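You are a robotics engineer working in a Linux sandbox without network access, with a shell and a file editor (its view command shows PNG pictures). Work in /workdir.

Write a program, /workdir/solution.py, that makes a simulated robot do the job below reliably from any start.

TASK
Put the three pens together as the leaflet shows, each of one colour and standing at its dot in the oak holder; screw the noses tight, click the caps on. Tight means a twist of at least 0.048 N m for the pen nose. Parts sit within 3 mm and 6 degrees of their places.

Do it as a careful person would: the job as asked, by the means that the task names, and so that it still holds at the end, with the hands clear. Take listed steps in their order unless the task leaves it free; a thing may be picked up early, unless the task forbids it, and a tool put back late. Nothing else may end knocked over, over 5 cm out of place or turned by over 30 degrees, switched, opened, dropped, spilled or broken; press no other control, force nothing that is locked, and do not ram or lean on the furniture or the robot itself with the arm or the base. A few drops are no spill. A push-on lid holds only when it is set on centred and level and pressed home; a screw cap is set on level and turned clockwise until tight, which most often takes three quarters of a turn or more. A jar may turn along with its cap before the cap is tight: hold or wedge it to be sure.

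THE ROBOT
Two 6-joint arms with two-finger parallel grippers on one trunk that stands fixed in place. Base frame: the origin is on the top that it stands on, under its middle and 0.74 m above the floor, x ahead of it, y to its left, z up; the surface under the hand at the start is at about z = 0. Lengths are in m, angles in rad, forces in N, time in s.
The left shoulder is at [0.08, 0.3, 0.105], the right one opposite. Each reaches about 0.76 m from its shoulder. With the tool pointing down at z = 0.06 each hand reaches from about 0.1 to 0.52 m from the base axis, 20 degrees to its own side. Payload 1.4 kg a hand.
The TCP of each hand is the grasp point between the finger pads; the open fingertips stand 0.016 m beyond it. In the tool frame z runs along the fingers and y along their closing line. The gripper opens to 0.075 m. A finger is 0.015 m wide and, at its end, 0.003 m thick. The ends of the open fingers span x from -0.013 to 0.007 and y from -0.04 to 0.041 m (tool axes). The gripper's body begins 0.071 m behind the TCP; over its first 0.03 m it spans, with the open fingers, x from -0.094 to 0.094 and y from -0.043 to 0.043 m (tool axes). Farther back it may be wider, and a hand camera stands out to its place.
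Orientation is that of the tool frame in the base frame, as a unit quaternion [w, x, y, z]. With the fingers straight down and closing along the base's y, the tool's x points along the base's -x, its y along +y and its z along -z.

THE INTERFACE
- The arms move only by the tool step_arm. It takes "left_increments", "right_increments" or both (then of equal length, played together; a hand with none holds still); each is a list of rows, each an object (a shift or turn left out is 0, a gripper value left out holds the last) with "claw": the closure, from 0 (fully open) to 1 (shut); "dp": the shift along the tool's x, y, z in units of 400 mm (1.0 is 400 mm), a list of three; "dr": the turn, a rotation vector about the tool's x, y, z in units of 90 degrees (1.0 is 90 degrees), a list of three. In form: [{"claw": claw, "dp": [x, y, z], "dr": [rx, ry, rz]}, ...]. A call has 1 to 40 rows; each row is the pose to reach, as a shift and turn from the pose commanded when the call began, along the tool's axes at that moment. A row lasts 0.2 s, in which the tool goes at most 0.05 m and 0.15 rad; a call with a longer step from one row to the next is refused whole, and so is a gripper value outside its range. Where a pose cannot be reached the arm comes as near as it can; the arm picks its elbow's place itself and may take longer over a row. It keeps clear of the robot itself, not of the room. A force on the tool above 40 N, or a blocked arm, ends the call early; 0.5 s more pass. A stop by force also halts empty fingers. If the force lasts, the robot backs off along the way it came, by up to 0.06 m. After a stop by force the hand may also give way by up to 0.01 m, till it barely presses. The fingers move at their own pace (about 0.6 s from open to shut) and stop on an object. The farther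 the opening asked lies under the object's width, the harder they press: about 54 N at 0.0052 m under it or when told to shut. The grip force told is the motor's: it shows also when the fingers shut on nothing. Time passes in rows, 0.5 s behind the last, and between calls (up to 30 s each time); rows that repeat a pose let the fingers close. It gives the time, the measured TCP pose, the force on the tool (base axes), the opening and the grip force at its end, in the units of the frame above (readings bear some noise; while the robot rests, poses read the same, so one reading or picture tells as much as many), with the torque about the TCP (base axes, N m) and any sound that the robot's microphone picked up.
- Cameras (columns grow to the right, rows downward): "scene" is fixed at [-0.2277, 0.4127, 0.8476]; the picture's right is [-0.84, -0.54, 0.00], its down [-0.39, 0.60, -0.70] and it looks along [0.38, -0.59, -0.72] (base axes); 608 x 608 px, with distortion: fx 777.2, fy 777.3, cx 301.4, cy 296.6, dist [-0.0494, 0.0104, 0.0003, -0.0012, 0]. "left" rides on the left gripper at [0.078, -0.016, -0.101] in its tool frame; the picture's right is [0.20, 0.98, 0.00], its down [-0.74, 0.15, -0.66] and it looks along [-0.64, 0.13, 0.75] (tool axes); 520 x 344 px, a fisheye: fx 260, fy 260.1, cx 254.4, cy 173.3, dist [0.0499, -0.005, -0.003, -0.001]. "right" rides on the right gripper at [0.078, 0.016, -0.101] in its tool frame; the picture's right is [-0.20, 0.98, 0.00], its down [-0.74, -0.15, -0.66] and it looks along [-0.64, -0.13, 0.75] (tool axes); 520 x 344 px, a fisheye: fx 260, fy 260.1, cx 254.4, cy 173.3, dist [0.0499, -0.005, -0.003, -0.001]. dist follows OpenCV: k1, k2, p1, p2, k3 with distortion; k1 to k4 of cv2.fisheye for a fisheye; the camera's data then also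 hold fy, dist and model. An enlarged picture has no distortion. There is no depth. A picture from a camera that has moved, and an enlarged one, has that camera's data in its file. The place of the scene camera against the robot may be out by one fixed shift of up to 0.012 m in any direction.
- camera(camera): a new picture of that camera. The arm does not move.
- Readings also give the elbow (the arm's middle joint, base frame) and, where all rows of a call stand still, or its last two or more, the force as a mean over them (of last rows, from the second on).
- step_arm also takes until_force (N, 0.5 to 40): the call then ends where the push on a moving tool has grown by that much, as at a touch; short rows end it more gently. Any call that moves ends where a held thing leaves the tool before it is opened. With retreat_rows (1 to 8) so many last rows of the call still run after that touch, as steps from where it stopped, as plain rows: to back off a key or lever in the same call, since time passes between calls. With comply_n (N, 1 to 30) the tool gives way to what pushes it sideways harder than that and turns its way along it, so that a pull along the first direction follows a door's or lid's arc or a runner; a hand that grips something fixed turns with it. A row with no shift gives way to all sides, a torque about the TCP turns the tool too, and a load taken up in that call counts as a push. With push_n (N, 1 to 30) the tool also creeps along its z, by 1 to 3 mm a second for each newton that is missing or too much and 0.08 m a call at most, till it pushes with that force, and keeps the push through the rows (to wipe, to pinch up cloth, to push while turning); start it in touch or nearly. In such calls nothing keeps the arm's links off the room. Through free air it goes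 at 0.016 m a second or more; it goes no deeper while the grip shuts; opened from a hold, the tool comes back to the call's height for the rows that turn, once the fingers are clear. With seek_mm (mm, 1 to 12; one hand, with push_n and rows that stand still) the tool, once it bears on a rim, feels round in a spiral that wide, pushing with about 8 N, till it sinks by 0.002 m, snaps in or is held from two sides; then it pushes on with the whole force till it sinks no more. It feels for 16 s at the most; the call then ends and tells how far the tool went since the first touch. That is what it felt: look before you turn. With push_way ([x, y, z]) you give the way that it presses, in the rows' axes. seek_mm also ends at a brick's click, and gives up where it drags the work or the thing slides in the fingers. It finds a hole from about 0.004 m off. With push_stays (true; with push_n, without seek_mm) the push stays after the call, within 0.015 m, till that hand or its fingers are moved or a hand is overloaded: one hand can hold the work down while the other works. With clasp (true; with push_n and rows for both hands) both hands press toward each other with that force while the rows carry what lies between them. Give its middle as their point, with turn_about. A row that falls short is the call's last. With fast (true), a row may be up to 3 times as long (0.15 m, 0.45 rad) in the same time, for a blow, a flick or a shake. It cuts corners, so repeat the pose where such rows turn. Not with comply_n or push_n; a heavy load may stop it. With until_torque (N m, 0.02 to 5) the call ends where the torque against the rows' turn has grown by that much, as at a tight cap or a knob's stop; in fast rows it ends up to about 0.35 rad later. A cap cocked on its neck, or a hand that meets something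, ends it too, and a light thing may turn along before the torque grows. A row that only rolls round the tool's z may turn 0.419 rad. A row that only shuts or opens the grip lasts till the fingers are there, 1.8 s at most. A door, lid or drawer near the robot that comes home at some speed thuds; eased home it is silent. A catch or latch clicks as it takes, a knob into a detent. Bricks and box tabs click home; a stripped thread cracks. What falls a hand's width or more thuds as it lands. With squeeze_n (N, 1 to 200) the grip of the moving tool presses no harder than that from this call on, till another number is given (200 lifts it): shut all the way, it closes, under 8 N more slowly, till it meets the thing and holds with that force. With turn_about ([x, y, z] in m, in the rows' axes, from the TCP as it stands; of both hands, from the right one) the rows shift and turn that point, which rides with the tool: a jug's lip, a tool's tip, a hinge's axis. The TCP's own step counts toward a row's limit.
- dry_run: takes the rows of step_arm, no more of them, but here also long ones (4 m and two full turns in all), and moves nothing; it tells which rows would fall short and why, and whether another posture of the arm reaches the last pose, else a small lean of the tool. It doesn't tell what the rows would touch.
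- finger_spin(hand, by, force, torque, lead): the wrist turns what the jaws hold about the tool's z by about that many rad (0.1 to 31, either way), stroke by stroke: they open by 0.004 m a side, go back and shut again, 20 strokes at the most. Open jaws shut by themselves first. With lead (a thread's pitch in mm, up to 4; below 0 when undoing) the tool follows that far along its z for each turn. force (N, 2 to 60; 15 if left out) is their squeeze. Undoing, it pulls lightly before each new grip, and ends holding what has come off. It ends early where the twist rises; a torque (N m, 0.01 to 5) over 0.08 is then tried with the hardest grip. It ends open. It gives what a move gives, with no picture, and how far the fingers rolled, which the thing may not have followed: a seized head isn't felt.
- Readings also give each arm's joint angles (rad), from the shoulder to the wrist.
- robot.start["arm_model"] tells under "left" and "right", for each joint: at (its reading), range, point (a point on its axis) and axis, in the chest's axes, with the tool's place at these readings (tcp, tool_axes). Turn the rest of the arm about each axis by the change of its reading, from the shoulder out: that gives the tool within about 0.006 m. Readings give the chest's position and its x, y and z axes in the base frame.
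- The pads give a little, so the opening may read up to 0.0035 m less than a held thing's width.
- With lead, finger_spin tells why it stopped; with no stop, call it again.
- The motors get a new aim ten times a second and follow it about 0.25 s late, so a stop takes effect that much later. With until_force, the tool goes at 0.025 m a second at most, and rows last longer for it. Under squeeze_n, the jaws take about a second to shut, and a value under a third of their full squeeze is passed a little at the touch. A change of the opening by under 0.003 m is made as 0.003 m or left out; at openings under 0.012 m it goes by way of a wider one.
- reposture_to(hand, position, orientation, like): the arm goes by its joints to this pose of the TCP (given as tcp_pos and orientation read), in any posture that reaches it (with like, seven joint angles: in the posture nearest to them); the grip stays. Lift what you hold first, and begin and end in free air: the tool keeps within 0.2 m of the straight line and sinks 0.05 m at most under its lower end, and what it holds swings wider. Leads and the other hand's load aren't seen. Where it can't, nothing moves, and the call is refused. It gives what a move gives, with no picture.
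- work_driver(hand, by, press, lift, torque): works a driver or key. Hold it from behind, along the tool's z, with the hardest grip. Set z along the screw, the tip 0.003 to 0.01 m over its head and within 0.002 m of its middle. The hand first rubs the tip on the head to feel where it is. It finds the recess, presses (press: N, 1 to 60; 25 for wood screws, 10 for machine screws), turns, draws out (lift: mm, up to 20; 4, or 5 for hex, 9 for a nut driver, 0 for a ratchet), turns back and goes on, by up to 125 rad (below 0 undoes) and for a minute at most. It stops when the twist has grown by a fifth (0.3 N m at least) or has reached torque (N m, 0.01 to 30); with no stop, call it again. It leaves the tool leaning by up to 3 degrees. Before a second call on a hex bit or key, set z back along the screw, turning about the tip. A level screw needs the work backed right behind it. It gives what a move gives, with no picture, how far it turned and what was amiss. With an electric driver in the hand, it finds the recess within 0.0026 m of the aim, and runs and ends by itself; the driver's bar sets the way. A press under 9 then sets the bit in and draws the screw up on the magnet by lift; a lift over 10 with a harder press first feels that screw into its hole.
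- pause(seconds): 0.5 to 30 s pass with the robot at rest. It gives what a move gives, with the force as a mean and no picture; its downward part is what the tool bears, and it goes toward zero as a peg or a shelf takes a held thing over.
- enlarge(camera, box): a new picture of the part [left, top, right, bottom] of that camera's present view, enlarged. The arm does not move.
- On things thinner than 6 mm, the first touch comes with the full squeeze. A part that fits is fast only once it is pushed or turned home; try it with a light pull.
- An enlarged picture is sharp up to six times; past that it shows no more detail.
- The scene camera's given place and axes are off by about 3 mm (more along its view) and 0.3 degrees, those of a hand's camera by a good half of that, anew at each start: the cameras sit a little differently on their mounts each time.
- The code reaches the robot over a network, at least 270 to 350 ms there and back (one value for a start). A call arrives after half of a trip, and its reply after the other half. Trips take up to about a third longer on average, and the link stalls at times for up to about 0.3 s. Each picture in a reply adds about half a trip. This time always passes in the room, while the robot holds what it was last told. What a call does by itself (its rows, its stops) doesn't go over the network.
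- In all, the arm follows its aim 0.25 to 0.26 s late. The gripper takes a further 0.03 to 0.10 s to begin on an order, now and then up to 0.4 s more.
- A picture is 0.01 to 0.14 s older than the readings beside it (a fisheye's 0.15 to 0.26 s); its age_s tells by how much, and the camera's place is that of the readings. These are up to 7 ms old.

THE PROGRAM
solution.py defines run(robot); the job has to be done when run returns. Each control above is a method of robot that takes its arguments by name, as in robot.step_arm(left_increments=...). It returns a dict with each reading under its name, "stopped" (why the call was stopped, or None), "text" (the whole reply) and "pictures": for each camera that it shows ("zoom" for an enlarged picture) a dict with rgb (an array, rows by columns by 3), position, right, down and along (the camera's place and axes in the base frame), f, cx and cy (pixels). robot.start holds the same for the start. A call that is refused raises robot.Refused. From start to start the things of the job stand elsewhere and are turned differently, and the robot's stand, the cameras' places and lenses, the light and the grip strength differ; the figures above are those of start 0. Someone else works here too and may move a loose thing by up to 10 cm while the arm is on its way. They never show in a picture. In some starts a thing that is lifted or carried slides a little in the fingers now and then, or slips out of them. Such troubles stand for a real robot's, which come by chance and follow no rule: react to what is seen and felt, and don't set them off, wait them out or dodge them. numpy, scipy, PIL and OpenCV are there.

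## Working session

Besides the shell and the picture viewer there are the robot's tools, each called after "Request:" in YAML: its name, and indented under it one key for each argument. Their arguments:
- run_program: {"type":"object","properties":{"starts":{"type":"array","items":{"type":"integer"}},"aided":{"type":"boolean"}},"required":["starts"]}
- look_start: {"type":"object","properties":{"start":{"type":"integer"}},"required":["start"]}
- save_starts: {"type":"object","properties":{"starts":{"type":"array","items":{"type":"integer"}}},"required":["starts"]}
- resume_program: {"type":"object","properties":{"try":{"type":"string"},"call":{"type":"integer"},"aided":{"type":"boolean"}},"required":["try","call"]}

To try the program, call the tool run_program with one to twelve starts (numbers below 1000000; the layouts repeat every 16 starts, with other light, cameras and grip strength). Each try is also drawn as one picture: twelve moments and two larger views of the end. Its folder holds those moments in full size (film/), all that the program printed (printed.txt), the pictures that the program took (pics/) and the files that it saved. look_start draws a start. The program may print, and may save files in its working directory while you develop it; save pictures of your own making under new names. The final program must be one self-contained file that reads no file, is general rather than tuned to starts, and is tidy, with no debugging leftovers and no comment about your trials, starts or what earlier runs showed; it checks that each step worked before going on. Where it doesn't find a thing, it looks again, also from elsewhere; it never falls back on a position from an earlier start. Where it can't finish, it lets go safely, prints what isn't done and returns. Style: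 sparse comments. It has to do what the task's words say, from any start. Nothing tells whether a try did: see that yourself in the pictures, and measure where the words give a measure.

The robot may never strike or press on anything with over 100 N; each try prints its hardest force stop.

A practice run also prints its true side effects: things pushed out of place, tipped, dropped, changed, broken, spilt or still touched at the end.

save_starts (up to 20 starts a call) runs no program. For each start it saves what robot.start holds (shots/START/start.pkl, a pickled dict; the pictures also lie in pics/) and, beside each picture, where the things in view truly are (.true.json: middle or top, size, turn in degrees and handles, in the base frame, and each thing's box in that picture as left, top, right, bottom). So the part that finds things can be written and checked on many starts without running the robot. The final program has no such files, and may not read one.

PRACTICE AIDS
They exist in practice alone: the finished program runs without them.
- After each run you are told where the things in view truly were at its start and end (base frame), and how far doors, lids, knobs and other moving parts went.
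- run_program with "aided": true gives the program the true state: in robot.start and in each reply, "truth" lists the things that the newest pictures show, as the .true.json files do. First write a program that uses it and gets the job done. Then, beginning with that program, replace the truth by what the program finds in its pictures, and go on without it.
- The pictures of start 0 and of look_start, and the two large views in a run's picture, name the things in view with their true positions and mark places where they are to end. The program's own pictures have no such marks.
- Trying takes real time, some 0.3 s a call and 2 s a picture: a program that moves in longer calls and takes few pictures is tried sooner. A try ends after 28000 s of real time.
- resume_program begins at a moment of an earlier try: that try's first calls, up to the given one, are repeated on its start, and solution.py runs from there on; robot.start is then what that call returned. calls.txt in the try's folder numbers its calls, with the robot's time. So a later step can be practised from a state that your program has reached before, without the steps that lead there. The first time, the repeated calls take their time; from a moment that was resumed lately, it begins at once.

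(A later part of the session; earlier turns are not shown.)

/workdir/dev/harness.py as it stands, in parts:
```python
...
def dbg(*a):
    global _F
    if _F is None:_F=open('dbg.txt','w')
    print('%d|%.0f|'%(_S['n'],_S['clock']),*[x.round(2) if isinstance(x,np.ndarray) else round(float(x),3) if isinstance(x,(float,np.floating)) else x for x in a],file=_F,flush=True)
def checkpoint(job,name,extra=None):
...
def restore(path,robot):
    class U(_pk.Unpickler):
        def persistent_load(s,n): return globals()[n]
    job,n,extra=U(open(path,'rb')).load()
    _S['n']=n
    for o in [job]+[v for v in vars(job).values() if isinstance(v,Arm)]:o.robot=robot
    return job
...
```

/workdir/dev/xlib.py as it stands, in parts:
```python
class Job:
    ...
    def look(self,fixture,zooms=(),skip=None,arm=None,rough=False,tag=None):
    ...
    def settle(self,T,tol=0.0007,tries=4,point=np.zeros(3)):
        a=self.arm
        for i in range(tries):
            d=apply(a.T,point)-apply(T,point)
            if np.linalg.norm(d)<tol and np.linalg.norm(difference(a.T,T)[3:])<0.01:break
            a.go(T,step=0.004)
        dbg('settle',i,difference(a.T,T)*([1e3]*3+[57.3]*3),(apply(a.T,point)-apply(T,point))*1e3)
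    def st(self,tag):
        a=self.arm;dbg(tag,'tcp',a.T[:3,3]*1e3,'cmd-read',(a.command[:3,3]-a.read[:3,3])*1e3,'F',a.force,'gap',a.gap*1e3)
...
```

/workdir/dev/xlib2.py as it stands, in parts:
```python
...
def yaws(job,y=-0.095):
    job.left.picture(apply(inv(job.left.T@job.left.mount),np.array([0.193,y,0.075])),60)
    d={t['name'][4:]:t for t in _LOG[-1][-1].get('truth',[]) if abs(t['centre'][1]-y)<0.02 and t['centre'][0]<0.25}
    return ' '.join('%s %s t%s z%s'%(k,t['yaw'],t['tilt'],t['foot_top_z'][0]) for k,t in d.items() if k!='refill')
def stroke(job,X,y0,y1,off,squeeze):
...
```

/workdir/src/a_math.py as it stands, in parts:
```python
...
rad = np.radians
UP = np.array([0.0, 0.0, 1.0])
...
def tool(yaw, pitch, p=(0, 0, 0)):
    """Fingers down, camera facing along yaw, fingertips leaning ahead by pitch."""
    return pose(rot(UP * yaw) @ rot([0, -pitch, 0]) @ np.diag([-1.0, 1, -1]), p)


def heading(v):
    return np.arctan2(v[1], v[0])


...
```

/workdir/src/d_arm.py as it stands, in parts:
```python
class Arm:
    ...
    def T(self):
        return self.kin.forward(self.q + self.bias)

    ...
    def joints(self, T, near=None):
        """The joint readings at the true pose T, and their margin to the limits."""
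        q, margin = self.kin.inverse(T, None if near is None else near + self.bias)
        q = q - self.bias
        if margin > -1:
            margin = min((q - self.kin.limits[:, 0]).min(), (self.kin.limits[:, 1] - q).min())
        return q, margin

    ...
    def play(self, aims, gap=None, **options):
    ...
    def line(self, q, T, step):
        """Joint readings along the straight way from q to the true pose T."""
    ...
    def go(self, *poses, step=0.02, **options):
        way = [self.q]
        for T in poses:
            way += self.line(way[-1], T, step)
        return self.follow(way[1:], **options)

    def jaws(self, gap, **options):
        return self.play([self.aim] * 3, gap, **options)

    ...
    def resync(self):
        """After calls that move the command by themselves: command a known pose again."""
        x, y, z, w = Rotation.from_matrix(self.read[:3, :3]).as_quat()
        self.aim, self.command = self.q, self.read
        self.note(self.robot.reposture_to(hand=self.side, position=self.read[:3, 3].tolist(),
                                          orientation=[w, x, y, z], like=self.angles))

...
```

```bash
cd /workdir; cat dev/harness.py dev/build.sh dev/xlib.py dev/xlib2.py dev/x3.py dev/off.py
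```

```text
# ---------------- development harness ----------------
import pickle as _pk, time as _time, os as _os, sys as _sys
np.set_printoptions(precision=4, suppress=True, linewidth=200)
_LOG=[];_VIEWS=[];_S={'n':0,'clock':0,'pic':0}
class _Rob:
    def __init__(s,r): s._r=r; s.start=r.start; s.Refused=r.Refused
    def __getattr__(s,name):
        f=getattr(s._r,name)
        def g(**k):
            _S['n']+=1
            r=f(**k)
            _S['clock']=r.get('clock',_S['clock'])
            _LOG.append((_S['n'],name,k,r))
            if name not in('camera','enlarge','dry_run'):
                ex=[l for l in r['text'].split('\n') if l.split(':')[0].split('_')[0] not in('left','right','clock','chest position','chest axes','truth') and 'allow a turn' not in l]
                if ex or r['stopped']: dbg('  <%s>'%name,r['stopped'],ex)
            return r
        return g
_F=None
def dbg(*a):
    global _F
    if _F is None:_F=open('dbg.txt','w')
    print('%d|%.0f|'%(_S['n'],_S['clock']),*[x.round(2) if isinstance(x,np.ndarray) else round(float(x),3) if isinstance(x,(float,np.floating)) else x for x in a],file=_F,flush=True)
def checkpoint(job,name,extra=None):
    import copy
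    keep=[(o,o.robot) for o in [job]+[v for v in vars(job).values() if isinstance(v,Arm)]]
    for o,_ in keep:o.robot=None
    def plain(o):
        return o
    class P(_pk.Pickler):
        def persistent_id(s,o): return o.__name__ if isinstance(o,type) and o.__name__ in _CL and o is globals()[o.__name__] else None
        def reducer_override(s,o):
            if type(o).__name__ in _CL and not isinstance(o,type): return (object.__new__,(type(o),),vars(o))
            return NotImplemented
    with open('ck_%s.pkl'%name,'wb') as f:P(f).dump((job,_S['n'],extra))
    for o,r in keep:o.robot=r
    dbg('CHECKPOINT',name,'call',_S['n'])
_CL=('Job','Arm','Kinematics','View','Part','Fixture','Outline')
def restore(path,robot):
    class U(_pk.Unpickler):
        def persistent_load(s,n): return globals()[n]
    job,n,extra=U(open(path,'rb')).load()
    _S['n']=n
    for o in [job]+[v for v in vars(job).values() if isinstance(v,Arm)]:o.robot=robot
    return job
def overlay(view,T,outline,name=None,k=None):
    k=k or (2 if view.model else 1.5)
    im=cv2.resize(np.clip(255*(view.rgb/255)**0.75,0,255).astype(np.uint8),None,fx=k,fy=k,interpolation=cv2.INTER_CUBIC)
    X,uv,n,_=find_edges(view,T,outline,2)
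    P=lambda a:tuple(np.round(((a+.5)*k-.5)*16).astype(int).tolist())
    for a in view.pixels(apply(T,outline.X)):
        if abs(a).max()<2000: cv2.circle(im,P(a),14,(255,0,255),-1,cv2.LINE_AA,4)
    for a,m,nn in zip(view.pixels(apply(T,X)),uv,n):
        cv2.circle(im,P(a),16,(0,255,0) if abs((a-m)@nn)<1.2 else (255,255,0),-1,cv2.LINE_AA,4)
    if name: cv2.imwrite('ov_%04d_%s.jpg'%(_S['n'],name),im[...,::-1])
    return im
def run(robot):
    rob=_Rob(robot)
    try: devrun(rob)
    finally:
        _pk.dump(_VIEWS,open('views.pkl','wb'))
        if SAVELOG: _pk.dump((robot.start,_LOG),open('log.pkl','wb'))
SAVELOG=True
#!/bin/bash
cd /workdir; cat src/[a-d]_*.py dev/harness.py "$@" > solution.py; python3 -m py_compile solution.py
class Job:
    def __init__(self,robot):
        self.robot=robot; self.arm=Arm(robot,'right'); self.left=Arm(robot,'left')
        self.fixtures={n:Fixture(n,shift([0.185,y,0])) for n,y in(('holder',-0.16),('barrel rack',0.075),('cap rack',-0.395))}
        self.holder=self.fixtures['holder'];self.holder.dots=['green','red','blue']
        self.parts=[];self.held=None
        for n,kind,cs in(('barrel rack','barrel','red blue green'),('barrel rack','refill','blue red green'),('cap rack','cap','green blue red'),('cap rack','nose','blue green red')):
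            f=self.fixtures[n]
            for i,c in enumerate(cs.split()): self.parts.append(Part(kind,c,f.T@shift(f.place(kind,i)),f))
    def part(self,kind,colour): return next(p for p in self.parts if p.kind==kind and p.colour==colour)
    def visible(self,thing,cam,arm):
        eye=cam[:3,3]
        o=Outline().join(thing.outline(apply(inv(thing.T),eye)),thing.T)
        hid=np.zeros(len(o.X),bool)
        for p in self.parts:
            if p is not thing: hid|=p.hides(eye,o.X)
        d=np.linalg.norm(o.X-eye,axis=1);r=np.arange(0.06,0.17,0.002)
        P=apply(arm.mount@inv(cam),eye+unit(o.X-eye)[:,None]*r[:,None])
        hid|=((gripper_distance(P,arm.gap)<0.0015)&(r<d[:,None])).any(1)
        return Outline().join(o,keep=~hid)
    def scene(self,fixture,cam,arm,skip=None):
        o=Outline()
        for t in [fixture]+[p for p in self.parts if p.fixture is fixture and p is not self.held and p is not skip]: o.join(self.visible(t,cam,arm))
        return o
    def look(self,fixture,zooms=(),skip=None,arm=None,rough=False,tag=None):
        arm=arm or self.arm
        cam=arm.T@arm.mount;cam0=cam
        if self.held and arm is self.arm:self.held.T=arm.T@self.hold
        views=[arm.picture()]+[arm.picture(apply(inv(cam),X),s) for X,s in zooms]
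        W=arm.doubt(rough);prior=lambda U:W@difference(inv(U),cam0)
        ol=lambda U:self.scene(fixture,inv(U),arm,skip)
        T=inv(cam)
        if rough:
            marks=sum([t.marks() for t in list(self.fixtures.values())+[p for p in self.parts if p is not self.held]],[])
            T=best_turn(views[0],[(apply(T,X),c) for X,c in marks],rad(8),rad(4))@T
        T,sh,n=fit(views[:1],T,ol,prior,(9,6,4,2) if rough else (6,3,2))
        if zooms: T,sh,n=fit(views,T,ol,prior,(3,2,2))
        dbg('look',fixture.name,sh,n,difference(inv(T),cam0)*([1e3]*3+[57.3]*3))
        if tag:
            for i,v in enumerate(views):overlay(v,T,ol(T),tag+str(i))
        arm.seen_at(inv(T)@inv(arm.mount));_VIEWS.append((_S['n'],arm.side,[dict(vars(v),rgb=v.rgb.astype(np.uint8)) for v in views],inv(T),arm.T,getattr(self,'hold',None)))
        if self.held and arm is self.arm:self.held.T=arm.T@self.hold
        return views
    def fit_part(self,part,views,sig,arm=None,tag=None,reaches=(12,6,3,2)):
        arm=arm or self.arm
        cam=arm.T@arm.mount;T0=inv(cam)@part.T
        def ol(U):
            part.T=cam@U
            return Outline().join(self.visible(part,cam,arm),inv(part.T))
        T,sh,n=fit(views,T0,ol,lambda U:difference(inv(T0)@U,np.eye(4))/sig,reaches)
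        o=ol(T)
        dbg('part',str(part),sh,n,difference(cam@T,cam@T0)*([1e3]*3+[57.3]*3),'at',part.T[:3,3]*1e3,'tilt',part.T[:2,2]*57.3)
        if tag:
            for i,v in enumerate(views):overlay(v,T,o,tag+str(i))
        if part is self.held:self.hold=inv(arm.T)@part.T
        return sh
    def settle(self,T,tol=0.0007,tries=4,point=np.zeros(3)):
        a=self.arm
        for i in range(tries):
            d=apply(a.T,point)-apply(T,point)
            if np.linalg.norm(d)<tol and np.linalg.norm(difference(a.T,T)[3:])<0.01:break
            a.go(T,step=0.004)
        dbg('settle',i,difference(a.T,T)*([1e3]*3+[57.3]*3),(apply(a.T,point)-apply(T,point))*1e3)
    def st(self,tag):
        a=self.arm;dbg(tag,'tcp',a.T[:3,3]*1e3,'cmd-read',(a.command[:3,3]-a.read[:3,3])*1e3,'F',a.force,'gap',a.gap*1e3)
def barrel(job,c,yp,ypl):
    a=job.arm;p=job.part('barrel',c);rack=p.fixture
    G=tool(rad(yp),rad(20),apply(p.T,UP*p.grip))
    a.go(shift(UP*0.075)@G,gap=0.035);job.look(rack,rough=True)
    a.go(shift(UP*0.045)@G);job.look(rack)
    job.settle(shift(UP*0.045)@G)
    a.go(G,step=0.008);job.look(rack);job.settle(G);v=job.look(rack,[(apply(p.T,UP*0.035),110)],tag='pre');job.st('pre')
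    a.jaws(0);job.st('shut')
    v=job.look(rack,[(apply(p.T,UP*0.035),110)],skip=p,tag='shut');job.fit_part(p,v[1:],[.002,.002,.0002,.05,.05,.001],tag='p')
    job.held=p;job.hold=inv(a.T)@p.T;dbg('hold',job.hold[:3,3]*1e3,job.hold[:3,2])
    a.go(shift(UP*0.03)@a.T,step=0.005);job.st('lift');a.go(shift(UP*0.06)@a.T);p.shown[0]=0;job.st('lift')
    H=apply(job.holder.T,job.holder.place('hole',job.holder.dots.index(c)))
    def want(h):
        R=tool(rad(ypl),rad(20))[:3,:3];R=swing(R@job.hold[:3,2],UP)@R
        return pose(R,H+UP*h-R@job.hold[:3,3])
    a.go(want(0.06));a.go(want(0.02));job.look(job.holder,rough=True)
    for k in range(3):
        a.go(want(0.004),step=0.005);job.settle(want(0.004),0.0005,point=job.hold[:3,3])
        v=job.look(job.holder,[(H+UP*0.015,110)],tag='h' if k==2 else None)
        job.fit_part(p,v[1:],[.003,.003,.003,.05,.05,.001],tag='hp' if k==2 else None)
        dbg('hold',job.hold[:3,3]*1e3,job.hold[:3,2],'off',(p.T[:3,3]-H)*1e3)
    for h in (-0.005,-0.015,-0.03,-0.04):
        a.go(want(h),step=0.003,learn=False);job.st('in %g'%h)
        v=job.look(job.holder,[(H+UP*0.015,110)]);dbg('off',(p.T[:3,3]-H)*1e3)
        if p.T[2,3]-H[2]>h+0.0035:break
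    return p,H
def pick(job,p,yaw,pitch,high=0.075,gap=0.032,squeeze=200):
    a=job.arm;rack=p.fixture
    G=tool(rad(yaw),rad(pitch),apply(p.T,UP*p.grip))
    over=p.length-p.grip+0.024
    a.go(shift(UP*max(high,over))@G,gap=gap);job.look(rack,rough=True)
    a.go(shift(UP*over)@G,step=0.008);job.look(rack);job.settle(shift(UP*over)@G,0.0015)
    a.go(shift(UP*0.015)@G,step=0.008);job.look(rack)
    a.go(G,step=0.004);job.look(rack);job.settle(G,0.001);job.st('pre')
    a.jaws(0,squeeze_n=squeeze);job.st('shut')
    v=job.look(rack,[(apply(p.T,UP*(p.grip-0.02)),110)],skip=p,tag='shut')
    job.held=p;job.hold=inv(a.T)@p.T;dbg('hold',job.hold[:3,3]*1e3,job.hold[:3,2],'axis at tcp',apply(job.hold,UP*p.grip)*1e3)
    a.go(shift(UP*0.03)@a.T,step=0.005);job.st('lift');p.shown[0]=0
def carry_pose(job,yaw,pitch,X):
    R=tool(rad(yaw),rad(pitch))[:3,:3];R=swing(R@job.hold[:3,2],UP)@R
    return pose(R,X-R@job.hold[:3,3])
def push(job,n,rows=3,way=-UP,**k):
    a=job.arm
    w=(a.T[:3,:3].T@way).tolist()
    r=a.note(a.robot.step_arm(right_increments=[{'dp':[0,0,0]}]*rows,push_n=n,push_way=w,**k))
    a.aim,a.command=a.q,a.read
    return r
def hover(job,X,yaw,pitch,tag):
    a=job.arm;p=job.held
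    W=lambda h:carry_pose(job,yaw,pitch,X+UP*h)
    a.go(W(0.02));job.look(job.holder,rough=True)
    a.go(W(0.004),step=0.004);job.look(job.holder);job.settle(W(0.004),0.0007,point=job.hold[:3,3])
    job.look(job.holder,[(X+UP*0.005,110)],tag=tag);dbg('off',(p.T[:3,3]-X)*1e3)
def seek(job,X,n,mm,tag):
    p=job.held
    r=push(job,n,seek_mm=mm);job.st('seek')
    job.look(job.holder,[(X+UP*0.005,110)],tag=tag);dbg('off',(p.T[:3,3]-X)*1e3)
def release(job,T,up,gap=0.032):
    a=job.arm;p=job.held
    a.resync();job.st('resync')
    a.jaws(gap);job.st('open');job.held=None;p.T=T;p.fixture=job.holder
    a.go(shift(UP*up)@a.T,step=0.008);job.st('up')
def truth(y=-0.095):
    r=_LOG[-1][-1]
    for t in r.get('truth',[]):
        if abs(t['centre'][1]-y)<0.02 and t['centre'][0]<0.25: dbg('   ',*[v for k,v in t.items() if k not in('box','size')])
def spin(job,**k):
    a=job.arm
    r=a.note(a.robot.finger_spin(hand='right',**k));a.aim,a.command=a.q,a.read;job.st('spin');dbg(r['right_ft_torque'])
def sight(job,arm,view,part,z,span,tag=None):
    """where the part's point at height z seems to be, seen across the line of sight"""
    cam=arm.T@arm.mount;T0=inv(cam)@part.T@shift(UP*z)
    o=Outline().join(job.visible(part,cam,arm),shift(-UP*z)@inv(part.T))
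    if part is job.held and arm is job.left:o=Outline().join(o,keep=o.X[:,2]+z<part.grip-0.0175)
    ray=unit(T0[:3,3]);side=unit(np.cross(T0[:3,2],ray));A=np.array([side,np.cross(ray,side),ray]);B=np.array([side,np.cross(T0[:3,2],side),T0[:3,2]])
    def prior(U):
        d=difference(U,T0);return np.r_[A@d[:3]/[0.003,0.003,1e-5],B@d[3:]/[1e-4,0.004,1e-4]]
    T,sh,n=fit([view],best_shift(view,T0,o,span)@T0,lambda U:o,prior,(2,2,2))
    d=A@(T[:3,3]-T0[:3,3])
    dbg('   sight',arm.side,str(part),sh,n,d*1e3,'lean',B[1]@difference(T,T0)[3:]*57.3)
    if tag:overlay(view,T,o,tag)
    return cam[:3,:3]@side,d[0],cam[:3,:3]@A[1],d[1]
def compare(job,target,z,span,tag=None,lock=True):
    a,l=job.arm,job.left;p=job.held
    X=apply(target.T,UP*z)
    vr=job.look(job.holder,[(X,86)],skip=target)[1]
    vl=l.picture(apply(inv(l.T@l.mount),X),60)
    res=[]
    for part,h in((target,z),(p,0)):
        S=[sight(job,arm,v,part,h,span,tag and tag+arm.side[0]+part.kind) for arm,v in((a,vr),(l,vl))]
        d=np.linalg.solve([S[0][0],S[1][0],S[1][2]],[0 if lock and part is p else S[0][1],S[1][1],S[1][3]]);res.append(d)
    res[1][2]-=res[0][2];res[0][2]=0
    target.T=shift(res[0])@target.T;p.T=shift(res[1])@p.T;job.hold=inv(a.T)@p.T
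    off=p.T[:3,3]-apply(target.T,UP*z)
    dbg('compare target',res[0]*1e3,'held',res[1]*1e3,'OFF',off*1e3)
    return off
def dip(job,dz):
    a=job.arm;T,axes,pts=a.kin.chain(a.q+a.bias)
    v=np.cross(axes[1],apply(T,job.hold[:3,3])-pts[1]);dq=dz/v[2]
    q=a.aim.copy();s=int(dq>0);q[1]=a.q[1]+a.lag[s,1]
    e=np.eye(6)[1]
    a.play([q+e*dq*t for t in (0,.25,.5,.75,1,1,1)])

def creep(job,want,tol=0.00015):
    a=job.arm;P=job.hold[:3,3]
    for i in range(3):
        T,axes,pts=a.kin.chain(a.q+a.bias);X=apply(T,P);miss=want-X
        if np.hypot(*miss[:2])<tol:break
        half=np.diff(a.lag,axis=0)[0]/2*0.55
        J=np.cross(axes,X-pts).T*half
        miss[2]=np.clip(miss[2],-0.0003,0.0003)
        u=np.linalg.pinv(J)@miss
        t=float(np.clip(np.abs(u).max()*70,1,25))
        a.play([a.q+a.lag.mean(0)+half*np.clip(u*70/(t+1),-1,1)]);q0=a.q;e=a.aim-a.q
        a.note(a.robot.pause(seconds=t))
        dbg('creep',miss*1e3,t,'e',e*1e3,'dq',(a.q-q0)*1e3)
    a.play([a.q+a.lag.mean(0)])
    dbg('crept',(want-apply(a.T,P))*1e3)
def yaws(job,y=-0.095):
    job.left.picture(apply(inv(job.left.T@job.left.mount),np.array([0.193,y,0.075])),60)
    d={t['name'][4:]:t for t in _LOG[-1][-1].get('truth',[]) if abs(t['centre'][1]-y)<0.02 and t['centre'][0]<0.25}
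    return ' '.join('%s %s t%s z%s'%(k,t['yaw'],t['tilt'],t['foot_top_z'][0]) for k,t in d.items() if k!='refill')
def stroke(job,X,y0,y1,off,squeeze):
    a=job.arm
    P=lambda y,d=0:tool(rad(y),0,X+d)
    a.jaws(0.024)
    a.go(P(y0));job.look(job.holder);job.settle(P(y0),0.0012)
    a.jaws(0,squeeze_n=squeeze)
    a.go(P(y0,off),step=0.003,learn=False);job.st('wedge');dbg(yaws(job))
    r=a.go(P(y1,off),learn=False);job.st('turned');dbg(yaws(job),r['right_ft_torque'],r['right_finger_force'],'lag6',(a.aim-a.q)*1e3)
    a.go(P(y1),step=0.003,learn=False)
def devrun(robot):
    job=restore('/workdir/runs/021_start9/ck_h.pkl',robot);a=job.arm;job.held=None
    X=np.array([0.193,-0.095,0.095])
    for i in range(10):
        stroke(job,X,75,-15,-UP*0.022,25)
        checkpoint(job,'i%d'%i)
import sys,pickle,glob
exec(''.join(open('/workdir/'+f).read() for f in sorted(glob.glob('src/[a-d]_*.py'))))
np.set_printoptions(precision=2,suppress=True,linewidth=200)
sys.path.insert(0,'dev');from mont import mont
def views(run):
    out=[]
    for n,side,vs,cam,T,hold in pickle.load(open(glob.glob('runs/%s*/views.pkl'%run)[0],'rb')):
        V=[]
        for d in vs:
            v=object.__new__(View);v.__dict__.update(d);v.rgb=v.rgb.astype(np.float32);V.append(v)
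        out.append((n,side,V,cam,T,hold))
    return out
def rect(v,cam,O,xs,zs,k=20):
    """picture resampled on the vertical plane through O facing the camera"""
    e=unit(np.cross(UP,cam[:3,3]-O))
    x,z=np.meshgrid(np.arange(*xs,1/k),np.arange(zs[1],zs[0],-1/k))
    P=O*[1,1,0]+x[...,None]*1e-3*e+z[...,None]*1e-3*UP
    im=np.clip(255*(v.colours(v.pixels(apply(inv(cam),P)))/255)**0.7,0,255).astype(np.uint8).copy()
    for a in range(int(xs[0]),int(xs[1])):
        u=int((a-xs[0])*k);cv2.line(im,(u,0),(u,14 if a%5==0 else 6),(255,255,0))
    for a in range(int(zs[0]),int(zs[1])):
        u=int((zs[1]-a)*k);cv2.line(im,(0,u),(14 if a%5==0 else 6,u),(255,255,0))
        if a%5==0:cv2.putText(im,str(a),(16,u+4),0,0.4,(255,255,0))
    return im
```

```bash
cd /workdir; ls runs/022_start9 runs/022_start9/film | head -60; tail -30 runs/022_start9/dbg.txt; ls pics start0/pics
```

```text
runs/022_start9:
calls.txt
ck_i0.pkl
ck_i1.pkl
ck_i2.pkl
ck_i3.pkl
ck_i4.pkl
ck_i5.pkl
ck_i6.pkl
ck_i7.pkl
ck_i8.pkl
ck_i9.pkl
dbg.txt
film
film.png
log.pkl
pics
printed.txt
solution.py
views.pkl

runs/022_start9/film:
00_500s.png
01_528s.png
02_556s.png
03_586s.png
04_618s.png
05_651s.png
06_651s.png
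07_686s.png
08_723s.png
09_761s.png
10_804s.png
11_821s.png
283|736| barrel -100.0 t2 z0.006 nose 6.0 t3 z0.073 [-0.15, -0.12, 0.06] 25.7 lag6 [  4.12  25.96  50.65 -56.97  -0.62  31.3 ]
284|738| CHECKPOINT i5 call 284
287|745| look holder 0.695 132 [ 0.01  0.2  -0.05  0.01 -0.03  0.13]
288|747| settle 1 [-0.12 -0.93 -0.61 -0.31  0.07  0.29] [-0.12 -0.93 -0.61]
290|752| wedge tcp [192.88 -96.73  92.83] cmd-read [ -1.89   0.18 -27.07] F [ 1.1  2.5 20.7] gap 10.9
291|752| barrel -101.0 t2 z0.005 nose 4.0 t2 z0.072
292|757| turned tcp [191.42 -94.99  92.99] cmd-read [ -0.     0.68 -18.54] F [ 1.6 -0.1 14.2] gap 10.9
293|757| barrel -104.0 t3 z0.006 nose -85.0 t3 z0.072 [-0.12, -0.08, 0.05] 24.6 lag6 [ -1.4   30.11  47.89 -56.83  -2.02  21.77]
294|759| CHECKPOINT i6 call 294
297|766| look holder 0.725 140 [ 0.17  0.4  -0.12  0.08 -0.08  0.07]
297|766| settle 0 [ 0.52 -0.51  0.14 -0.07 -0.03 -0.04] [ 0.52 -0.51  0.14]
299|771| wedge tcp [192.43 -95.79  93.33] cmd-read [ -1.95  -0.1  -27.49] F [ 2.3  2.9 22.1] gap 10.9
300|771| barrel -104.0 t2 z0.005 nose -86.0 t2 z0.072
301|776| turned tcp [191.65 -94.41  93.43] cmd-read [ -0.17   0.17 -18.96] F [ 0.2 -1.  14.7] gap 10.9
302|776| barrel -107.0 t3 z0.006 nose -175.0 t3 z0.072 [-0.13, -0.09, 0.07] 26.5 lag6 [ -2.01  28.81  50.76 -57.75  -1.45  22.62]
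303|778| CHECKPOINT i7 call 303
306|785| look holder 0.71 137 [ 0.15  0.22 -0.27 -0.02 -0.04  0.08]
306|785| settle 0 [-0.32 -0.03  0.46  0.27 -0.11 -0.11] [-0.32 -0.03  0.46]
308|790| wedge tcp [193.06 -95.62  93.49] cmd-read [ -1.87  -0.22 -27.24] F [ 1.2  2.5 20.6] gap 10.9
309|790| barrel -107.0 t2 z0.005 nose -175.0 t2 z0.072
310|795| turned tcp [192.55 -94.77  94.02] cmd-read [ -0.76   0.87 -19.99] F [ 0.5 -0.8 14.5] gap 10.9
311|795| barrel -110.0 t2 z0.006 nose 96.0 t3 z0.072 [-0.15, -0.13, 0.06] 25.2 lag6 [ -1.57  30.64  53.84 -61.6   -5.95  25.26]
312|797| CHECKPOINT i8 call 312
315|804| look holder 0.741 140 [ 0.25  0.25 -0.21  0.03 -0.08  0.03]
318|809| settle 3 [ 0.2   0.06 -0.79 -0.26  0.18 -0.01] [ 0.2   0.06 -0.79]
320|814| wedge tcp [193.3  -95.34  92.57] cmd-read [ -2.78  -2.04 -26.74] F [ 3.   2.9 20.4] gap 10.9
321|814| barrel -110.0 t2 z0.005 nose 96.0 t2 z0.072
322|818| turned tcp [192.47 -95.23  92.81] cmd-read [ -1.88   0.18 -18.93] F [ 2.9 -0.5 14.8] gap 10.9
323|818| barrel -113.0 t3 z0.006 nose 7.0 t4 z0.072 [-0.14, -0.08, 0.1] 26.2 lag6 [ -0.39  30.14  50.65 -51.88  -5.55  32.26]
324|820| CHECKPOINT i9 call 324
pics:
a.png
b.png
c.png
m.png

start0/pics:
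000_left.json
000_left.png
000_right.json
000_right.png
000_scene.json
000_scene.png
```

View /workdir/start0/pics/000_scene.png

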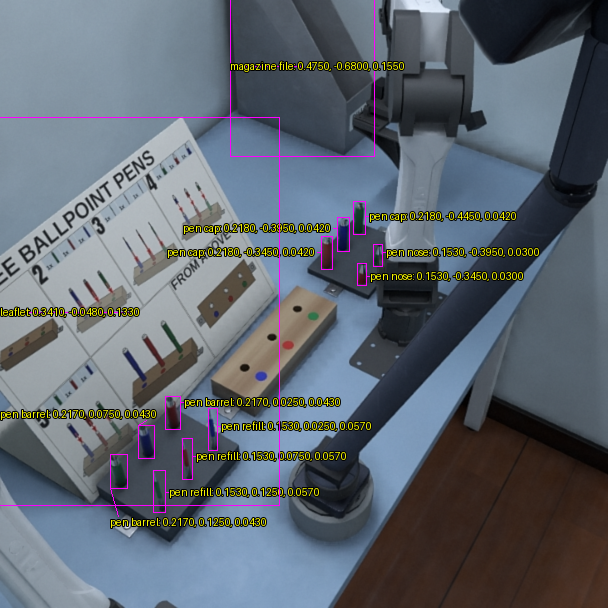

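```bash
cd /workdir; cat > dev/x3.py <<'E'
def devrun(robot):
    job=restore('/workdir/runs/022_start9/ck_i9.pkl',robot);a=job.arm;job.held=None
    X=np.array([0.193,-0.095,0.095])
    for i in range(4):
        stroke(job,X,75,-15,-UP*0.022,25)
        checkpoint(job,'j%d'%i)
E
dev/build.sh dev/xlib.py dev/xlib2.py dev/x3.py
```

```text
(no output)
```

Request:
resume_program:
  try: "022_start9"
  call: 324
  aided: true

```text
start 9: the program ran to its end; ended at 900 s after 38 calls; force stops 0; side effects: pn nose blue is still touched; picture: runs/023_start9/film.png
truly, at the start (base frame, m): pen barrel middle [0.217, 0.075, 0.043], turned -90.0 degrees; pen refill middle [0.153, 0.025, 0.057], turned -90.0 degrees; pen barrel middle [0.217, 0.025, 0.043], turned -90.0 degrees; pen refill middle [0.153, 0.075, 0.057], turned -90.0 degrees; pen barrel middle [0.217, 0.125, 0.043], turned -90.0 degrees; pen refill middle [0.153, 0.125, 0.057], turned -90.0 degrees; pen nose middle [0.153, -0.445, 0.03], turned -90.0 degrees; pen cap middle [0.218, -0.395, 0.042], turned -90.0 degrees; pen nose middle [0.153, -0.345, 0.03], turned -90.0 degrees; pen cap middle [0.218, -0.345, 0.042], turned -90.0 degrees; pen nose middle [0.153, -0.395, 0.03], turned -90.0 degrees; pen cap middle [0.218, -0.445, 0.042], turned -90.0 degrees; leaflet middle [0.475, -0.056, 0.133], turned -97.0 degrees; magazine file middle [0.475, -0.68, 0.155], turned -92.0 degrees
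truly, at the end (base frame, m): pen barrel middle [0.192, -0.094, 0.044], turned -105.0 degrees; pen refill middle [0.192, -0.094, 0.062], turned -103.0 degrees; pen barrel middle [0.217, 0.025, 0.043], turned -90.0 degrees; pen refill middle [0.153, 0.075, 0.057], turned -90.0 degrees; pen barrel middle [0.217, 0.125, 0.043], turned -90.0 degrees; pen refill middle [0.153, 0.125, 0.057], turned -90.0 degrees; pen nose middle [0.191, -0.094, 0.09], turned 9.0 degrees; pen cap middle [0.218, -0.395, 0.042], turned -90.0 degrees; pen nose middle [0.153, -0.345, 0.03], turned -90.0 degrees; pen cap middle [0.218, -0.345, 0.042], turned -90.0 degrees; pen nose middle [0.153, -0.395, 0.03], turned -90.0 degrees; pen cap middle [0.218, -0.445, 0.042], turned -90.0 degrees; leaflet middle [0.475, -0.056, 0.133], turned -97.0 degrees
```

```bash
cd /workdir; grep -v "look\|settle" runs/023_start9/dbg.txt; cat runs/023_start9/printed.txt | tail
```

```text
329|833| wedge tcp [192.46 -96.05  92.76] cmd-read [ -2.17  -0.99 -26.76] F [ 1.1  3.9 20.3] gap 10.9
330|833| barrel -112.0 t2 z0.005 nose 7.0 t2 z0.071
331|838| turned tcp [192.17 -94.2   92.94] cmd-read [ -1.39  -0.63 -19.  ] F [ 1.3  0.1 15.9] gap 10.9
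332|838| barrel 164.0 t3 z0.005 nose -82.0 t3 z0.071 [-0.12, -0.14, 0.06] 25.2 lag6 [ -1.53  28.47  51.91 -53.04  -2.66  24.75]
333|840| CHECKPOINT j0 call 333
339|854| wedge tcp [191.99 -96.6   93.09] cmd-read [ -2.27   0.19 -27.07] F [ 1.5  2.9 19.4] gap 10.9
340|854| barrel 164.0 t2 z0.005 nose -82.0 t2 z0.071
341|859| turned tcp [191.28 -94.84  93.57] cmd-read [ -0.47   0.03 -19.54] F [ 1.7 -1.4 14.6] gap 10.9
342|859| barrel 76.0 t3 z0.006 nose -171.0 t3 z0.072 [-0.15, -0.1, 0.09] 26.9 lag6 [ -0.89  30.98  51.16 -55.97   0.48  31.02]
343|861| CHECKPOINT j1 call 343
348|873| wedge tcp [192.84 -95.35  94.02] cmd-read [ -2.45  -1.23 -27.67] F [ 1.4  2.  20.9] gap 10.9
349|873| barrel 74.0 t2 z0.006 nose -172.0 t2 z0.072
350|878| turned tcp [192.59 -94.12  93.67] cmd-read [ -1.55  -0.44 -19.71] F [ 1.8 -0.1 15.9] gap 10.9
351|878| barrel -14.0 t3 z0.005 nose 99.0 t3 z0.071 [-0.12, -0.13, 0.07] 26.1 lag6 [ -0.59  28.52  54.65 -56.08  -2.41  27.99]
352|880| CHECKPOINT j2 call 352
358|893| wedge tcp [192.94 -94.75  93.31] cmd-read [ -0.48  -1.12 -25.58] F [ 2.2  2.  20.7] gap 10.9
359|893| barrel -15.0 t2 z0.005 nose 98.0 t2 z0.071
360|898| turned tcp [193.76 -94.79  94.  ] cmd-read [ -1.85   1.21 -19.63] F [ 0.9 -0.6 15.3] gap 10.9
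361|898| barrel -103.0 t3 z0.006 nose 10.0 t3 z0.072 [-0.15, -0.11, 0.12] 26.5 lag6 [ -1.59  25.95  57.42 -62.68 -11.56  30.07]
362|900| CHECKPOINT j3 call 362
```

```bash
cd /workdir; cat > dev/x3.py <<'E'
def stroke2(job,X,y0,y1,down,squeeze,**k):
    a=job.arm
    P=lambda y,d=0:tool(rad(y),0,X+d)
    a.jaws(0.024)
    a.go(P(y0));job.look(job.holder);job.settle(P(y0),0.0012)
    a.jaws(0,squeeze_n=squeeze)
    off=-UP*down
    a.go(P(y0,off),step=0.003,learn=False);job.st('wedge');dbg(yaws(job))
    way=[a.aim+np.eye(6)[5]*t for t in np.linspace(0,1,17)[1:]*rad(y0-y1)]
    r=a.play(way+[way[-1]]*2,**k);job.st('turned');dbg(yaws(job),r['right_ft_torque'],r['right_finger_force'],'lag6',(a.aim-a.q)*1e3,'yaw',heading(-a.T[:3,0])*57.3)
    a.resync()
def devrun(robot):
    job=restore('/workdir/runs/023_start9/ck_j3.pkl',robot);a=job.arm;job.held=None
    X=np.array([0.193,-0.095,0.094])
    for down,tq in ((0.0,0.02),(0.0,0.05),(0.022,0.02),(0.022,0.035),(0.022,0.05),(0.035,0.035),(0.035,0.05),(0.035,0.08)):
        dbg('TEST',down,tq)
        stroke2(job,X,75,15,down,54,until_torque=tq)
E
dev/build.sh dev/xlib.py dev/xlib2.py dev/x3.py
```

```text
(no output)
```

Request:
resume_program:
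  try: "023_start9"
  call: 362
  aided: true

```text
start 9: the program ran to its end; ended at 1014 s after 77 calls; force stops 0; side effects: pn nose blue is still touched; picture: runs/024_start9/film.png
truly, at the start (base frame, m): pen barrel middle [0.217, 0.075, 0.043], turned -90.0 degrees; pen refill middle [0.153, 0.025, 0.057], turned -90.0 degrees; pen barrel middle [0.217, 0.025, 0.043], turned -90.0 degrees; pen refill middle [0.153, 0.075, 0.057], turned -90.0 degrees; pen barrel middle [0.217, 0.125, 0.043], turned -90.0 degrees; pen refill middle [0.153, 0.125, 0.057], turned -90.0 degrees; pen nose middle [0.153, -0.445, 0.03], turned -90.0 degrees; pen cap middle [0.218, -0.395, 0.042], turned -90.0 degrees; pen nose middle [0.153, -0.345, 0.03], turned -90.0 degrees; pen cap middle [0.218, -0.345, 0.042], turned -90.0 degrees; pen nose middle [0.153, -0.395, 0.03], turned -90.0 degrees; pen cap middle [0.218, -0.445, 0.042], turned -90.0 degrees; leaflet middle [0.475, -0.056, 0.133], turned -97.0 degrees; magazine file middle [0.475, -0.68, 0.155], turned -92.0 degrees
truly, at the end (base frame, m): pen barrel middle [0.192, -0.096, 0.044], turned 179.0 degrees; pen refill middle [0.19, -0.096, 0.062], turned -173.0 degrees; pen barrel middle [0.217, 0.025, 0.043], turned -90.0 degrees; pen refill middle [0.153, 0.075, 0.057], turned -90.0 degrees; pen barrel middle [0.217, 0.125, 0.043], turned -90.0 degrees; pen refill middle [0.153, 0.125, 0.057], turned -90.0 degrees; pen nose middle [0.189, -0.096, 0.09], turned -76.0 degrees; pen nose middle [0.153, -0.345, 0.03], turned -90.0 degrees; pen nose middle [0.153, -0.395, 0.03], turned -90.0 degrees; leaflet middle [0.475, -0.056, 0.133], turned -97.0 degrees
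```

```bash
cd /workdir; grep -v "look\|settle" runs/024_start9/dbg.txt; cat runs/024_start9/printed.txt | tail
```

```text
362|0| TEST 0.0 0.02
369|913| wedge tcp [192.86 -94.93  94.13] cmd-read [1.18 5.1  4.09] F [-1.3 -2.7 -3. ] gap 10.9
370|913| barrel -106.0 t2 z0.007 nose 8.0 t2 z0.073
371|917|   <step_arm> stopped in row 6 (right hand): the torque grew by the amount asked; the commanded pose is now the measured one ['stopped in row 6 (right hand): the torque grew by the amount asked; the commanded pose is now the measured one']
371|917| turned tcp [190.08 -93.47  94.55] cmd-read [0. 0. 0.] F [ 0.5 -0.2 -0.2] gap 10.9
372|917| barrel -122.0 t5 z0.007 nose -8.0 t5 z0.073 [-0.01, 0.14, -0.07] 57.2 lag6 [0. 0. 0. 0. 0. 0.] yaw 58.871
373|918| TEST 0.0 0.05
378|925| wedge tcp [193.9  -95.03  94.28] cmd-read [0.9  4.46 1.1 ] F [-1.7 -4.7 -2.6] gap 10.9
379|925| barrel -119.0 t2 z0.006 nose -6.0 t2 z0.072
380|932|   <step_arm> stopped in row 18 (right hand): the torque grew by the amount asked; the commanded pose is now the measured one ['stopped in row 18 (right hand): the torque grew by the amount asked; the commanded pose is now the measured one']
380|932| turned tcp [188.   -87.95  93.89] cmd-read [0. 0. 0.] F [ 2.2 -0.1  0.4] gap 10.9
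381|932| barrel -161.0 t7 z0.006 nose -57.0 t9 z0.071 [0.2, 0.4, -0.04] 56.8 lag6 [0. 0. 0. 0. 0. 0.] yaw 21.424
382|934| TEST 0.022 0.02
387|944| wedge tcp [193.21 -95.32  92.14] cmd-read [ -2.92   0.43 -25.78] F [ 2.2  2.4 20.1] gap 10.9
388|944| barrel -165.0 t2 z0.005 nose -60.0 t2 z0.071
389|946|   <step_arm> stopped in row 3 (right hand): the torque grew by the amount asked; the commanded pose is now the measured one ['stopped in row 3 (right hand): the torque grew by the amount asked; the commanded pose is now the measured one']
389|946| turned tcp [192.93 -95.87  93.15] cmd-read [0. 0. 0.] F [-0.7  0.5  3.9] gap 10.9
390|946| barrel -167.0 t3 z0.006 nose -62.0 t3 z0.072 [0.05, -0.05, -0.11] 56.7 lag6 [0. 0. 0. 0. 0. 0.] yaw 72.385
391|947| TEST 0.022 0.035
397|957| wedge tcp [193.18 -96.03  92.66] cmd-read [ -1.72   0.3  -27.25] F [ 2.4  1.6 21.5] gap 10.9
398|957| barrel -166.0 t3 z0.005 nose -61.0 t3 z0.071
399|958|   <step_arm> stopped in row 3 (right hand): the torque grew by the amount asked; the commanded pose is now the measured one ['stopped in row 3 (right hand): the torque grew by the amount asked; the commanded pose is now the measured one']
399|958| turned tcp [192.91 -96.27  93.95] cmd-read [0. 0. 0.] F [ 0.2 -0.6  3.9] gap 10.9
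400|958| barrel -168.0 t3 z0.006 nose -63.0 t3 z0.072 [0.09, 0.0, -0.09] 56.8 lag6 [0. 0. 0. 0. 0. 0.] yaw 71.796
401|960| TEST 0.022 0.05
406|968| wedge tcp [193.81 -94.86  91.85] cmd-read [ -1.1   -1.74 -26.22] F [ 0.3  2.6 20. ] gap 10.9
407|968| barrel -166.0 t3 z0.005 nose -61.0 t3 z0.071
408|971|   <step_arm> stopped in row 4 (right hand): the torque grew by the amount asked; the commanded pose is now the measured one ['stopped in row 4 (right hand): the torque grew by the amount asked; the commanded pose is now the measured one']
408|971| turned tcp [192.56 -94.94  92.96] cmd-read [0. 0. 0.] F [1.3 0.3 4.1] gap 10.9
409|971| barrel -174.0 t3 z0.006 nose -69.0 t4 z0.071 [0.09, 0.09, -0.05] 56.5 lag6 [0. 0. 0. 0. 0. 0.] yaw 67.183
410|972| TEST 0.035 0.035
416|983| wedge tcp [191.37 -97.35  90.24] cmd-read [ -1.74   1.87 -38.2 ] F [ 0.9  2.5 29. ] gap 10.9
417|983| barrel -172.0 t3 z0.005 nose -67.0 t3 z0.071
418|985|   <step_arm> stopped in row 3 (right hand): the torque grew by the amount asked; the commanded pose is now the measured one ['stopped in row 3 (right hand): the torque grew by the amount asked; the commanded pose is now the measured one']
418|985| turned tcp [192.43 -96.77  93.08] cmd-read [0. 0. 0.] F [0.8 0.1 4.5] gap 10.9
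419|985| barrel -174.0 t3 z0.006 nose -69.0 t3 z0.071 [0.09, 0.08, -0.09] 57.6 lag6 [0. 0. 0. 0. 0. 0.] yaw 72.168
420|986| TEST 0.035 0.05
425|996| wedge tcp [191.93 -97.9   89.86] cmd-read [ -2.11   1.88 -38.26] F [ 0.5  1.9 28.4] gap 10.9
426|996| barrel -172.0 t3 z0.005 nose -67.0 t3 z0.071
427|998|   <step_arm> stopped in row 3 (right hand): the torque grew by the amount asked; the commanded pose is now the measured one ['stopped in row 3 (right hand): the torque grew by the amount asked; the commanded pose is now the measured one']
427|998| turned tcp [192.19 -96.91  92.6 ] cmd-read [0. 0. 0.] F [0.4 0.7 5.1] gap 10.9
428|998| barrel -177.0 t3 z0.006 nose -72.0 t4 z0.071 [0.06, 0.07, -0.09] 56.4 lag6 [0. 0. 0. 0. 0. 0.] yaw 69.872
429|999| TEST 0.035 0.08
435|1010| wedge tcp [191.49 -97.71  90.28] cmd-read [ -2.06   2.75 -38.06] F [ 1.6  1.6 28.3] gap 10.9
436|1010| barrel -176.0 t3 z0.005 nose -71.0 t3 z0.071
437|1012|   <step_arm> stopped in row 3 (right hand): the torque grew by the amount asked; the commanded pose is now the measured one ['stopped in row 3 (right hand): the torque grew by the amount asked; the commanded pose is now the measured one']
437|1012| turned tcp [191.96 -96.91  92.44] cmd-read [0. 0. 0.] F [-0.1  0.2  4.7] gap 10.9
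438|1012| barrel 179.0 t4 z0.006 nose -76.0 t4 z0.071 [0.07, 0.15, -0.09] 57.0 lag6 [0. 0. 0. 0. 0. 0.] yaw 69.516
```

```bash
cd /workdir; cat > dev/x3.py <<'E'
def devrun(robot):
    job=restore('/workdir/runs/023_start9/ck_j3.pkl',robot);a=job.arm;job.held=None
    X=np.array([0.193,-0.095,0.094])
    for down in (0.022,0.030,0.030,0.038,0.038,0.046,0.046):
        dbg('TEST',down)
        stroke(job,X,75,15,-UP*down,54);dbg('END',yaws(job))
E
dev/build.sh dev/xlib.py dev/xlib2.py dev/x3.py
```

```text
(no output)
```

Request:
resume_program:
  try: "023_start9"
  call: 362
  aided: true

```text
start 9: the program crashed; ended at 1013 s after 63 calls; force stops 0; side effects: pn nose blue is still touched; picture: runs/025_start9/film.png
truly, at the start (base frame, m): pen barrel middle [0.217, 0.075, 0.043], turned -90.0 degrees; pen refill middle [0.153, 0.025, 0.057], turned -90.0 degrees; pen barrel middle [0.217, 0.025, 0.043], turned -90.0 degrees; pen refill middle [0.153, 0.075, 0.057], turned -90.0 degrees; pen barrel middle [0.217, 0.125, 0.043], turned -90.0 degrees; pen refill middle [0.153, 0.125, 0.057], turned -90.0 degrees; pen nose middle [0.153, -0.445, 0.03], turned -90.0 degrees; pen cap middle [0.218, -0.395, 0.042], turned -90.0 degrees; pen nose middle [0.153, -0.345, 0.03], turned -90.0 degrees; pen cap middle [0.218, -0.345, 0.042], turned -90.0 degrees; pen nose middle [0.153, -0.395, 0.03], turned -90.0 degrees; pen cap middle [0.218, -0.445, 0.042], turned -90.0 degrees; leaflet middle [0.475, -0.056, 0.133], turned -97.0 degrees; magazine file middle [0.475, -0.68, 0.155], turned -92.0 degrees
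truly, at the end (base frame, m): pen barrel middle [0.192, -0.095, 0.044], turned -88.0 degrees; pen refill middle [0.191, -0.095, 0.062], turned -83.0 degrees; pen barrel middle [0.217, 0.025, 0.043], turned -90.0 degrees; pen refill middle [0.153, 0.075, 0.057], turned -90.0 degrees; pen barrel middle [0.217, 0.125, 0.043], turned -90.0 degrees; pen refill middle [0.153, 0.125, 0.057], turned -90.0 degrees; pen nose middle [0.19, -0.096, 0.09], turned 16.0 degrees; pen cap middle [0.218, -0.395, 0.042], turned -90.0 degrees; pen nose middle [0.153, -0.345, 0.03], turned -90.0 degrees; pen cap middle [0.218, -0.345, 0.042], turned -90.0 degrees; pen nose middle [0.153, -0.395, 0.03], turned -90.0 degrees; pen cap middle [0.218, -0.445, 0.042], turned -90.0 degrees; leaflet middle [0.475, -0.056, 0.133], turned -97.0 degrees
Traceback (most recent call last):
  File "solution.py", line 612, in run
    try: devrun(rob)
         ~~~~~~^^^^^
  File "solution.py", line 818, in devrun
    stroke(job,X,75,15,-UP*down,54);dbg('END',yaws(job))
    ~~~~~~^^^^^^^^^^^^^^^^^^^^^^^^^
  File "solution.py", line 812, in stroke
    a.go(P(y1),step=0.003,learn=False)
    ~~~~^^^^^^^^^^^^^^^^^^^^^^^^^^^^^^
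  File "solution.py", line 517, in go
    return self.follow(way[1:], **options)
           ~~~~~~~~~~~^^^^^^^^^^^^^^^^^^^^
  File "solution.py", line 504, in follow
    reply = self.play([*aims, aims[-1], aims[-1]], gap, **options)
  File "solution.py", line 477, in play
    reply = self.note(self.robot.step_arm(**{self.side + "_increments": self.rows(some, gap)}, **options))
                      ~~~~~~~~~~~~~~~~~~~^^^^^^^^^^^^^^^^^^^^^^^^^^^^^^^^^^^^^^^^^^^^^^^^^^^^^^^^^^^^^^^^
  File "solution.py", line 564, in g
    r=f(**k)
Refused: row 1 steps farther than a row can; nothing moved
```

```bash
cd /workdir; grep -v "look\|settle" runs/025_start9/dbg.txt; cat runs/025_start9/printed.txt | tail
```

```text
362|0| TEST 0.022
369|914| wedge tcp [192.44 -95.51  92.99] cmd-read [ -2.37  -0.27 -27.23] F [ 1.7  1.6 19.6] gap 10.9
370|914| barrel -105.0 t3 z0.005 nose 8.0 t3 z0.071
371|918| turned tcp [192.25 -95.48  93.21] cmd-read [ -0.93   0.68 -20.99] F [ 2.5  0.7 15.6] gap 10.9
372|918| barrel -161.0 t3 z0.005 nose -51.0 t3 z0.071 [-0.05, -0.06, 0.1] 57.0 lag6 [ -3.54  29.54  57.57 -66.04  -4.84  32.83]
374|920| END barrel -161.0 t2 z0.006 nose -51.0 t2 z0.072
374|920| TEST 0.03
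379|932| wedge tcp [192.29 -96.95  90.94] cmd-read [ -0.46   0.62 -32.9 ] F [ 0.2  1.9 25. ] gap 10.9
380|932| barrel -161.0 t3 z0.005 nose -51.0 t3 z0.071
381|936| turned tcp [192.15 -95.88  91.88] cmd-read [ -0.5    1.48 -27.36] F [ 0.9 -1.8 21.1] gap 10.9
382|936| barrel 145.0 t3 z0.005 nose -110.0 t3 z0.071 [0.0, -0.09, 0.09] 57.5 lag6 [ -1.09  48.99  64.91 -82.52  -2.61  31.49]
384|938| END barrel 144.0 t2 z0.006 nose -111.0 t2 z0.072
384|938| TEST 0.03
390|951| wedge tcp [191.65 -96.93  90.6 ] cmd-read [ -0.09   0.33 -32.58] F [ 0.3  2.5 23.9] gap 10.9
391|951| barrel 145.0 t3 z0.005 nose -110.0 t3 z0.071
392|955| turned tcp [192.19 -95.65  91.9 ] cmd-read [ -0.67   1.07 -27.24] F [ 1.5 -0.3 21.5] gap 10.9
393|955| barrel 86.0 t3 z0.005 nose -169.0 t3 z0.071 [-0.1, -0.04, 0.07] 57.4 lag6 [  0.29  44.12  68.64 -84.56   0.68  34.16]
395|957| END barrel 85.0 t2 z0.006 nose -170.0 t2 z0.072
395|957| TEST 0.038
401|971| wedge tcp [191.6  -97.62  89.24] cmd-read [  1.84  -0.02 -39.05] F [ 0.4  2.9 28.6] gap 10.9
402|971| barrel 85.0 t3 z0.005 nose -170.0 t3 z0.071
403|975| turned tcp [191.07 -97.73  91.29] cmd-read [  0.56   3.15 -34.7 ] F [ 1.7 -1.7 26.3] gap 10.9
404|975| barrel 26.0 t3 z0.005 nose 131.0 t4 z0.071 [-0.05, -0.14, 0.08] 57.2 lag6 [   4.72   68.55   75.16 -107.51    4.78   33.87]
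406|977| END barrel 25.0 t2 z0.006 nose 130.0 t2 z0.072
406|977| TEST 0.038
411|989| wedge tcp [191.59 -97.93  89.23] cmd-read [ -0.24   0.9  -39.42] F [-0.1  2.2 29.1] gap 10.9
412|989| barrel 25.0 t3 z0.005 nose 130.0 t3 z0.071
413|993| turned tcp [190.91 -97.05  90.48] cmd-read [  0.51   2.26 -33.69] F [ 1.8 -1.1 25.6] gap 10.9
414|993| barrel -32.0 t3 z0.005 nose 72.0 t4 z0.071 [-0.14, -0.07, 0.11] 56.8 lag6 [  -2.46   63.35   76.77 -105.45   -2.11   34.49]
416|995| END barrel -34.0 t2 z0.006 nose 71.0 t2 z0.072
416|995| TEST 0.046
421|1008| wedge tcp [191.83 -97.58  88.59] cmd-read [ -1.24   0.08 -47.06] F [ 0.7  3.4 35. ] gap 10.9
422|1008| barrel -33.0 t3 z0.005 nose 72.0 t4 z0.071
423|1012| turned tcp [192.68 -96.47  89.1 ] cmd-read [ -2.55  -0.04 -47.36] F [ 2.3 -1.3 38. ] gap 10.9
424|1012| barrel -88.0 t2 z0.006 nose 16.0 t3 z0.072 [-0.13, -0.15, 0.19] 56.7 lag6 [   1.77   86.34  111.68 -141.38    1.06   47.15]
    reply = self.note(self.robot.step_arm(**{self.side + "_increments": self.rows(some, gap)}, **options))
                      ~~~~~~~~~~~~~~~~~~~^^^^^^^^^^^^^^^^^^^^^^^^^^^^^^^^^^^^^^^^^^^^^^^^^^^^^^^^^^^^^^^^
  File "solution.py", line 564, in g
    r=f(**k)
    return self._answer()
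           ~~~~~~~~~~~~^^
Refused: row 1 steps farther than a row can; nothing moved
```

```bash
cd /workdir; cat > dev/x3.py <<'E'
import os
def devrun(robot):
    job=restore(CK,robot);a=job.arm;job.held=None
    X=np.array([0.193,-0.095,0.094])
    P=lambda y,d=0:tool(rad(y),0,X-UP*d)
    for down in (0.040,0.040,0.040):
        a.jaws(0.024)
        a.go(P(75));job.look(job.holder);job.settle(P(75),0.0012)
        a.jaws(0,squeeze_n=54)
        a.go(P(75,down),step=0.003,learn=False);out=[]
        q0=a.aim-a.joints(P(75,down))[0]
        for y in range(60,-16,-15):
            r=a.play(a.line(a.joints(P(y+15,down))[0],P(y,down),0.003)+[a.joints(P(y,down))[0]]*2)
            out.append([*r['right_wrist_force'],*np.array(r['right_ft_torque'])*1e3,(a.aim-a.q)[5]*1e3])
        dbg('\n',np.array(out),'\nmean',np.mean(out,0),yaws(job))
        a.resync()
E
(echo "CK='/workdir/runs/021_start9/ck_h.pkl'"; cat dev/x3.py) > dev/x4.py
dev/build.sh dev/xlib.py dev/xlib2.py dev/x4.py
```

```text
(no output)
```

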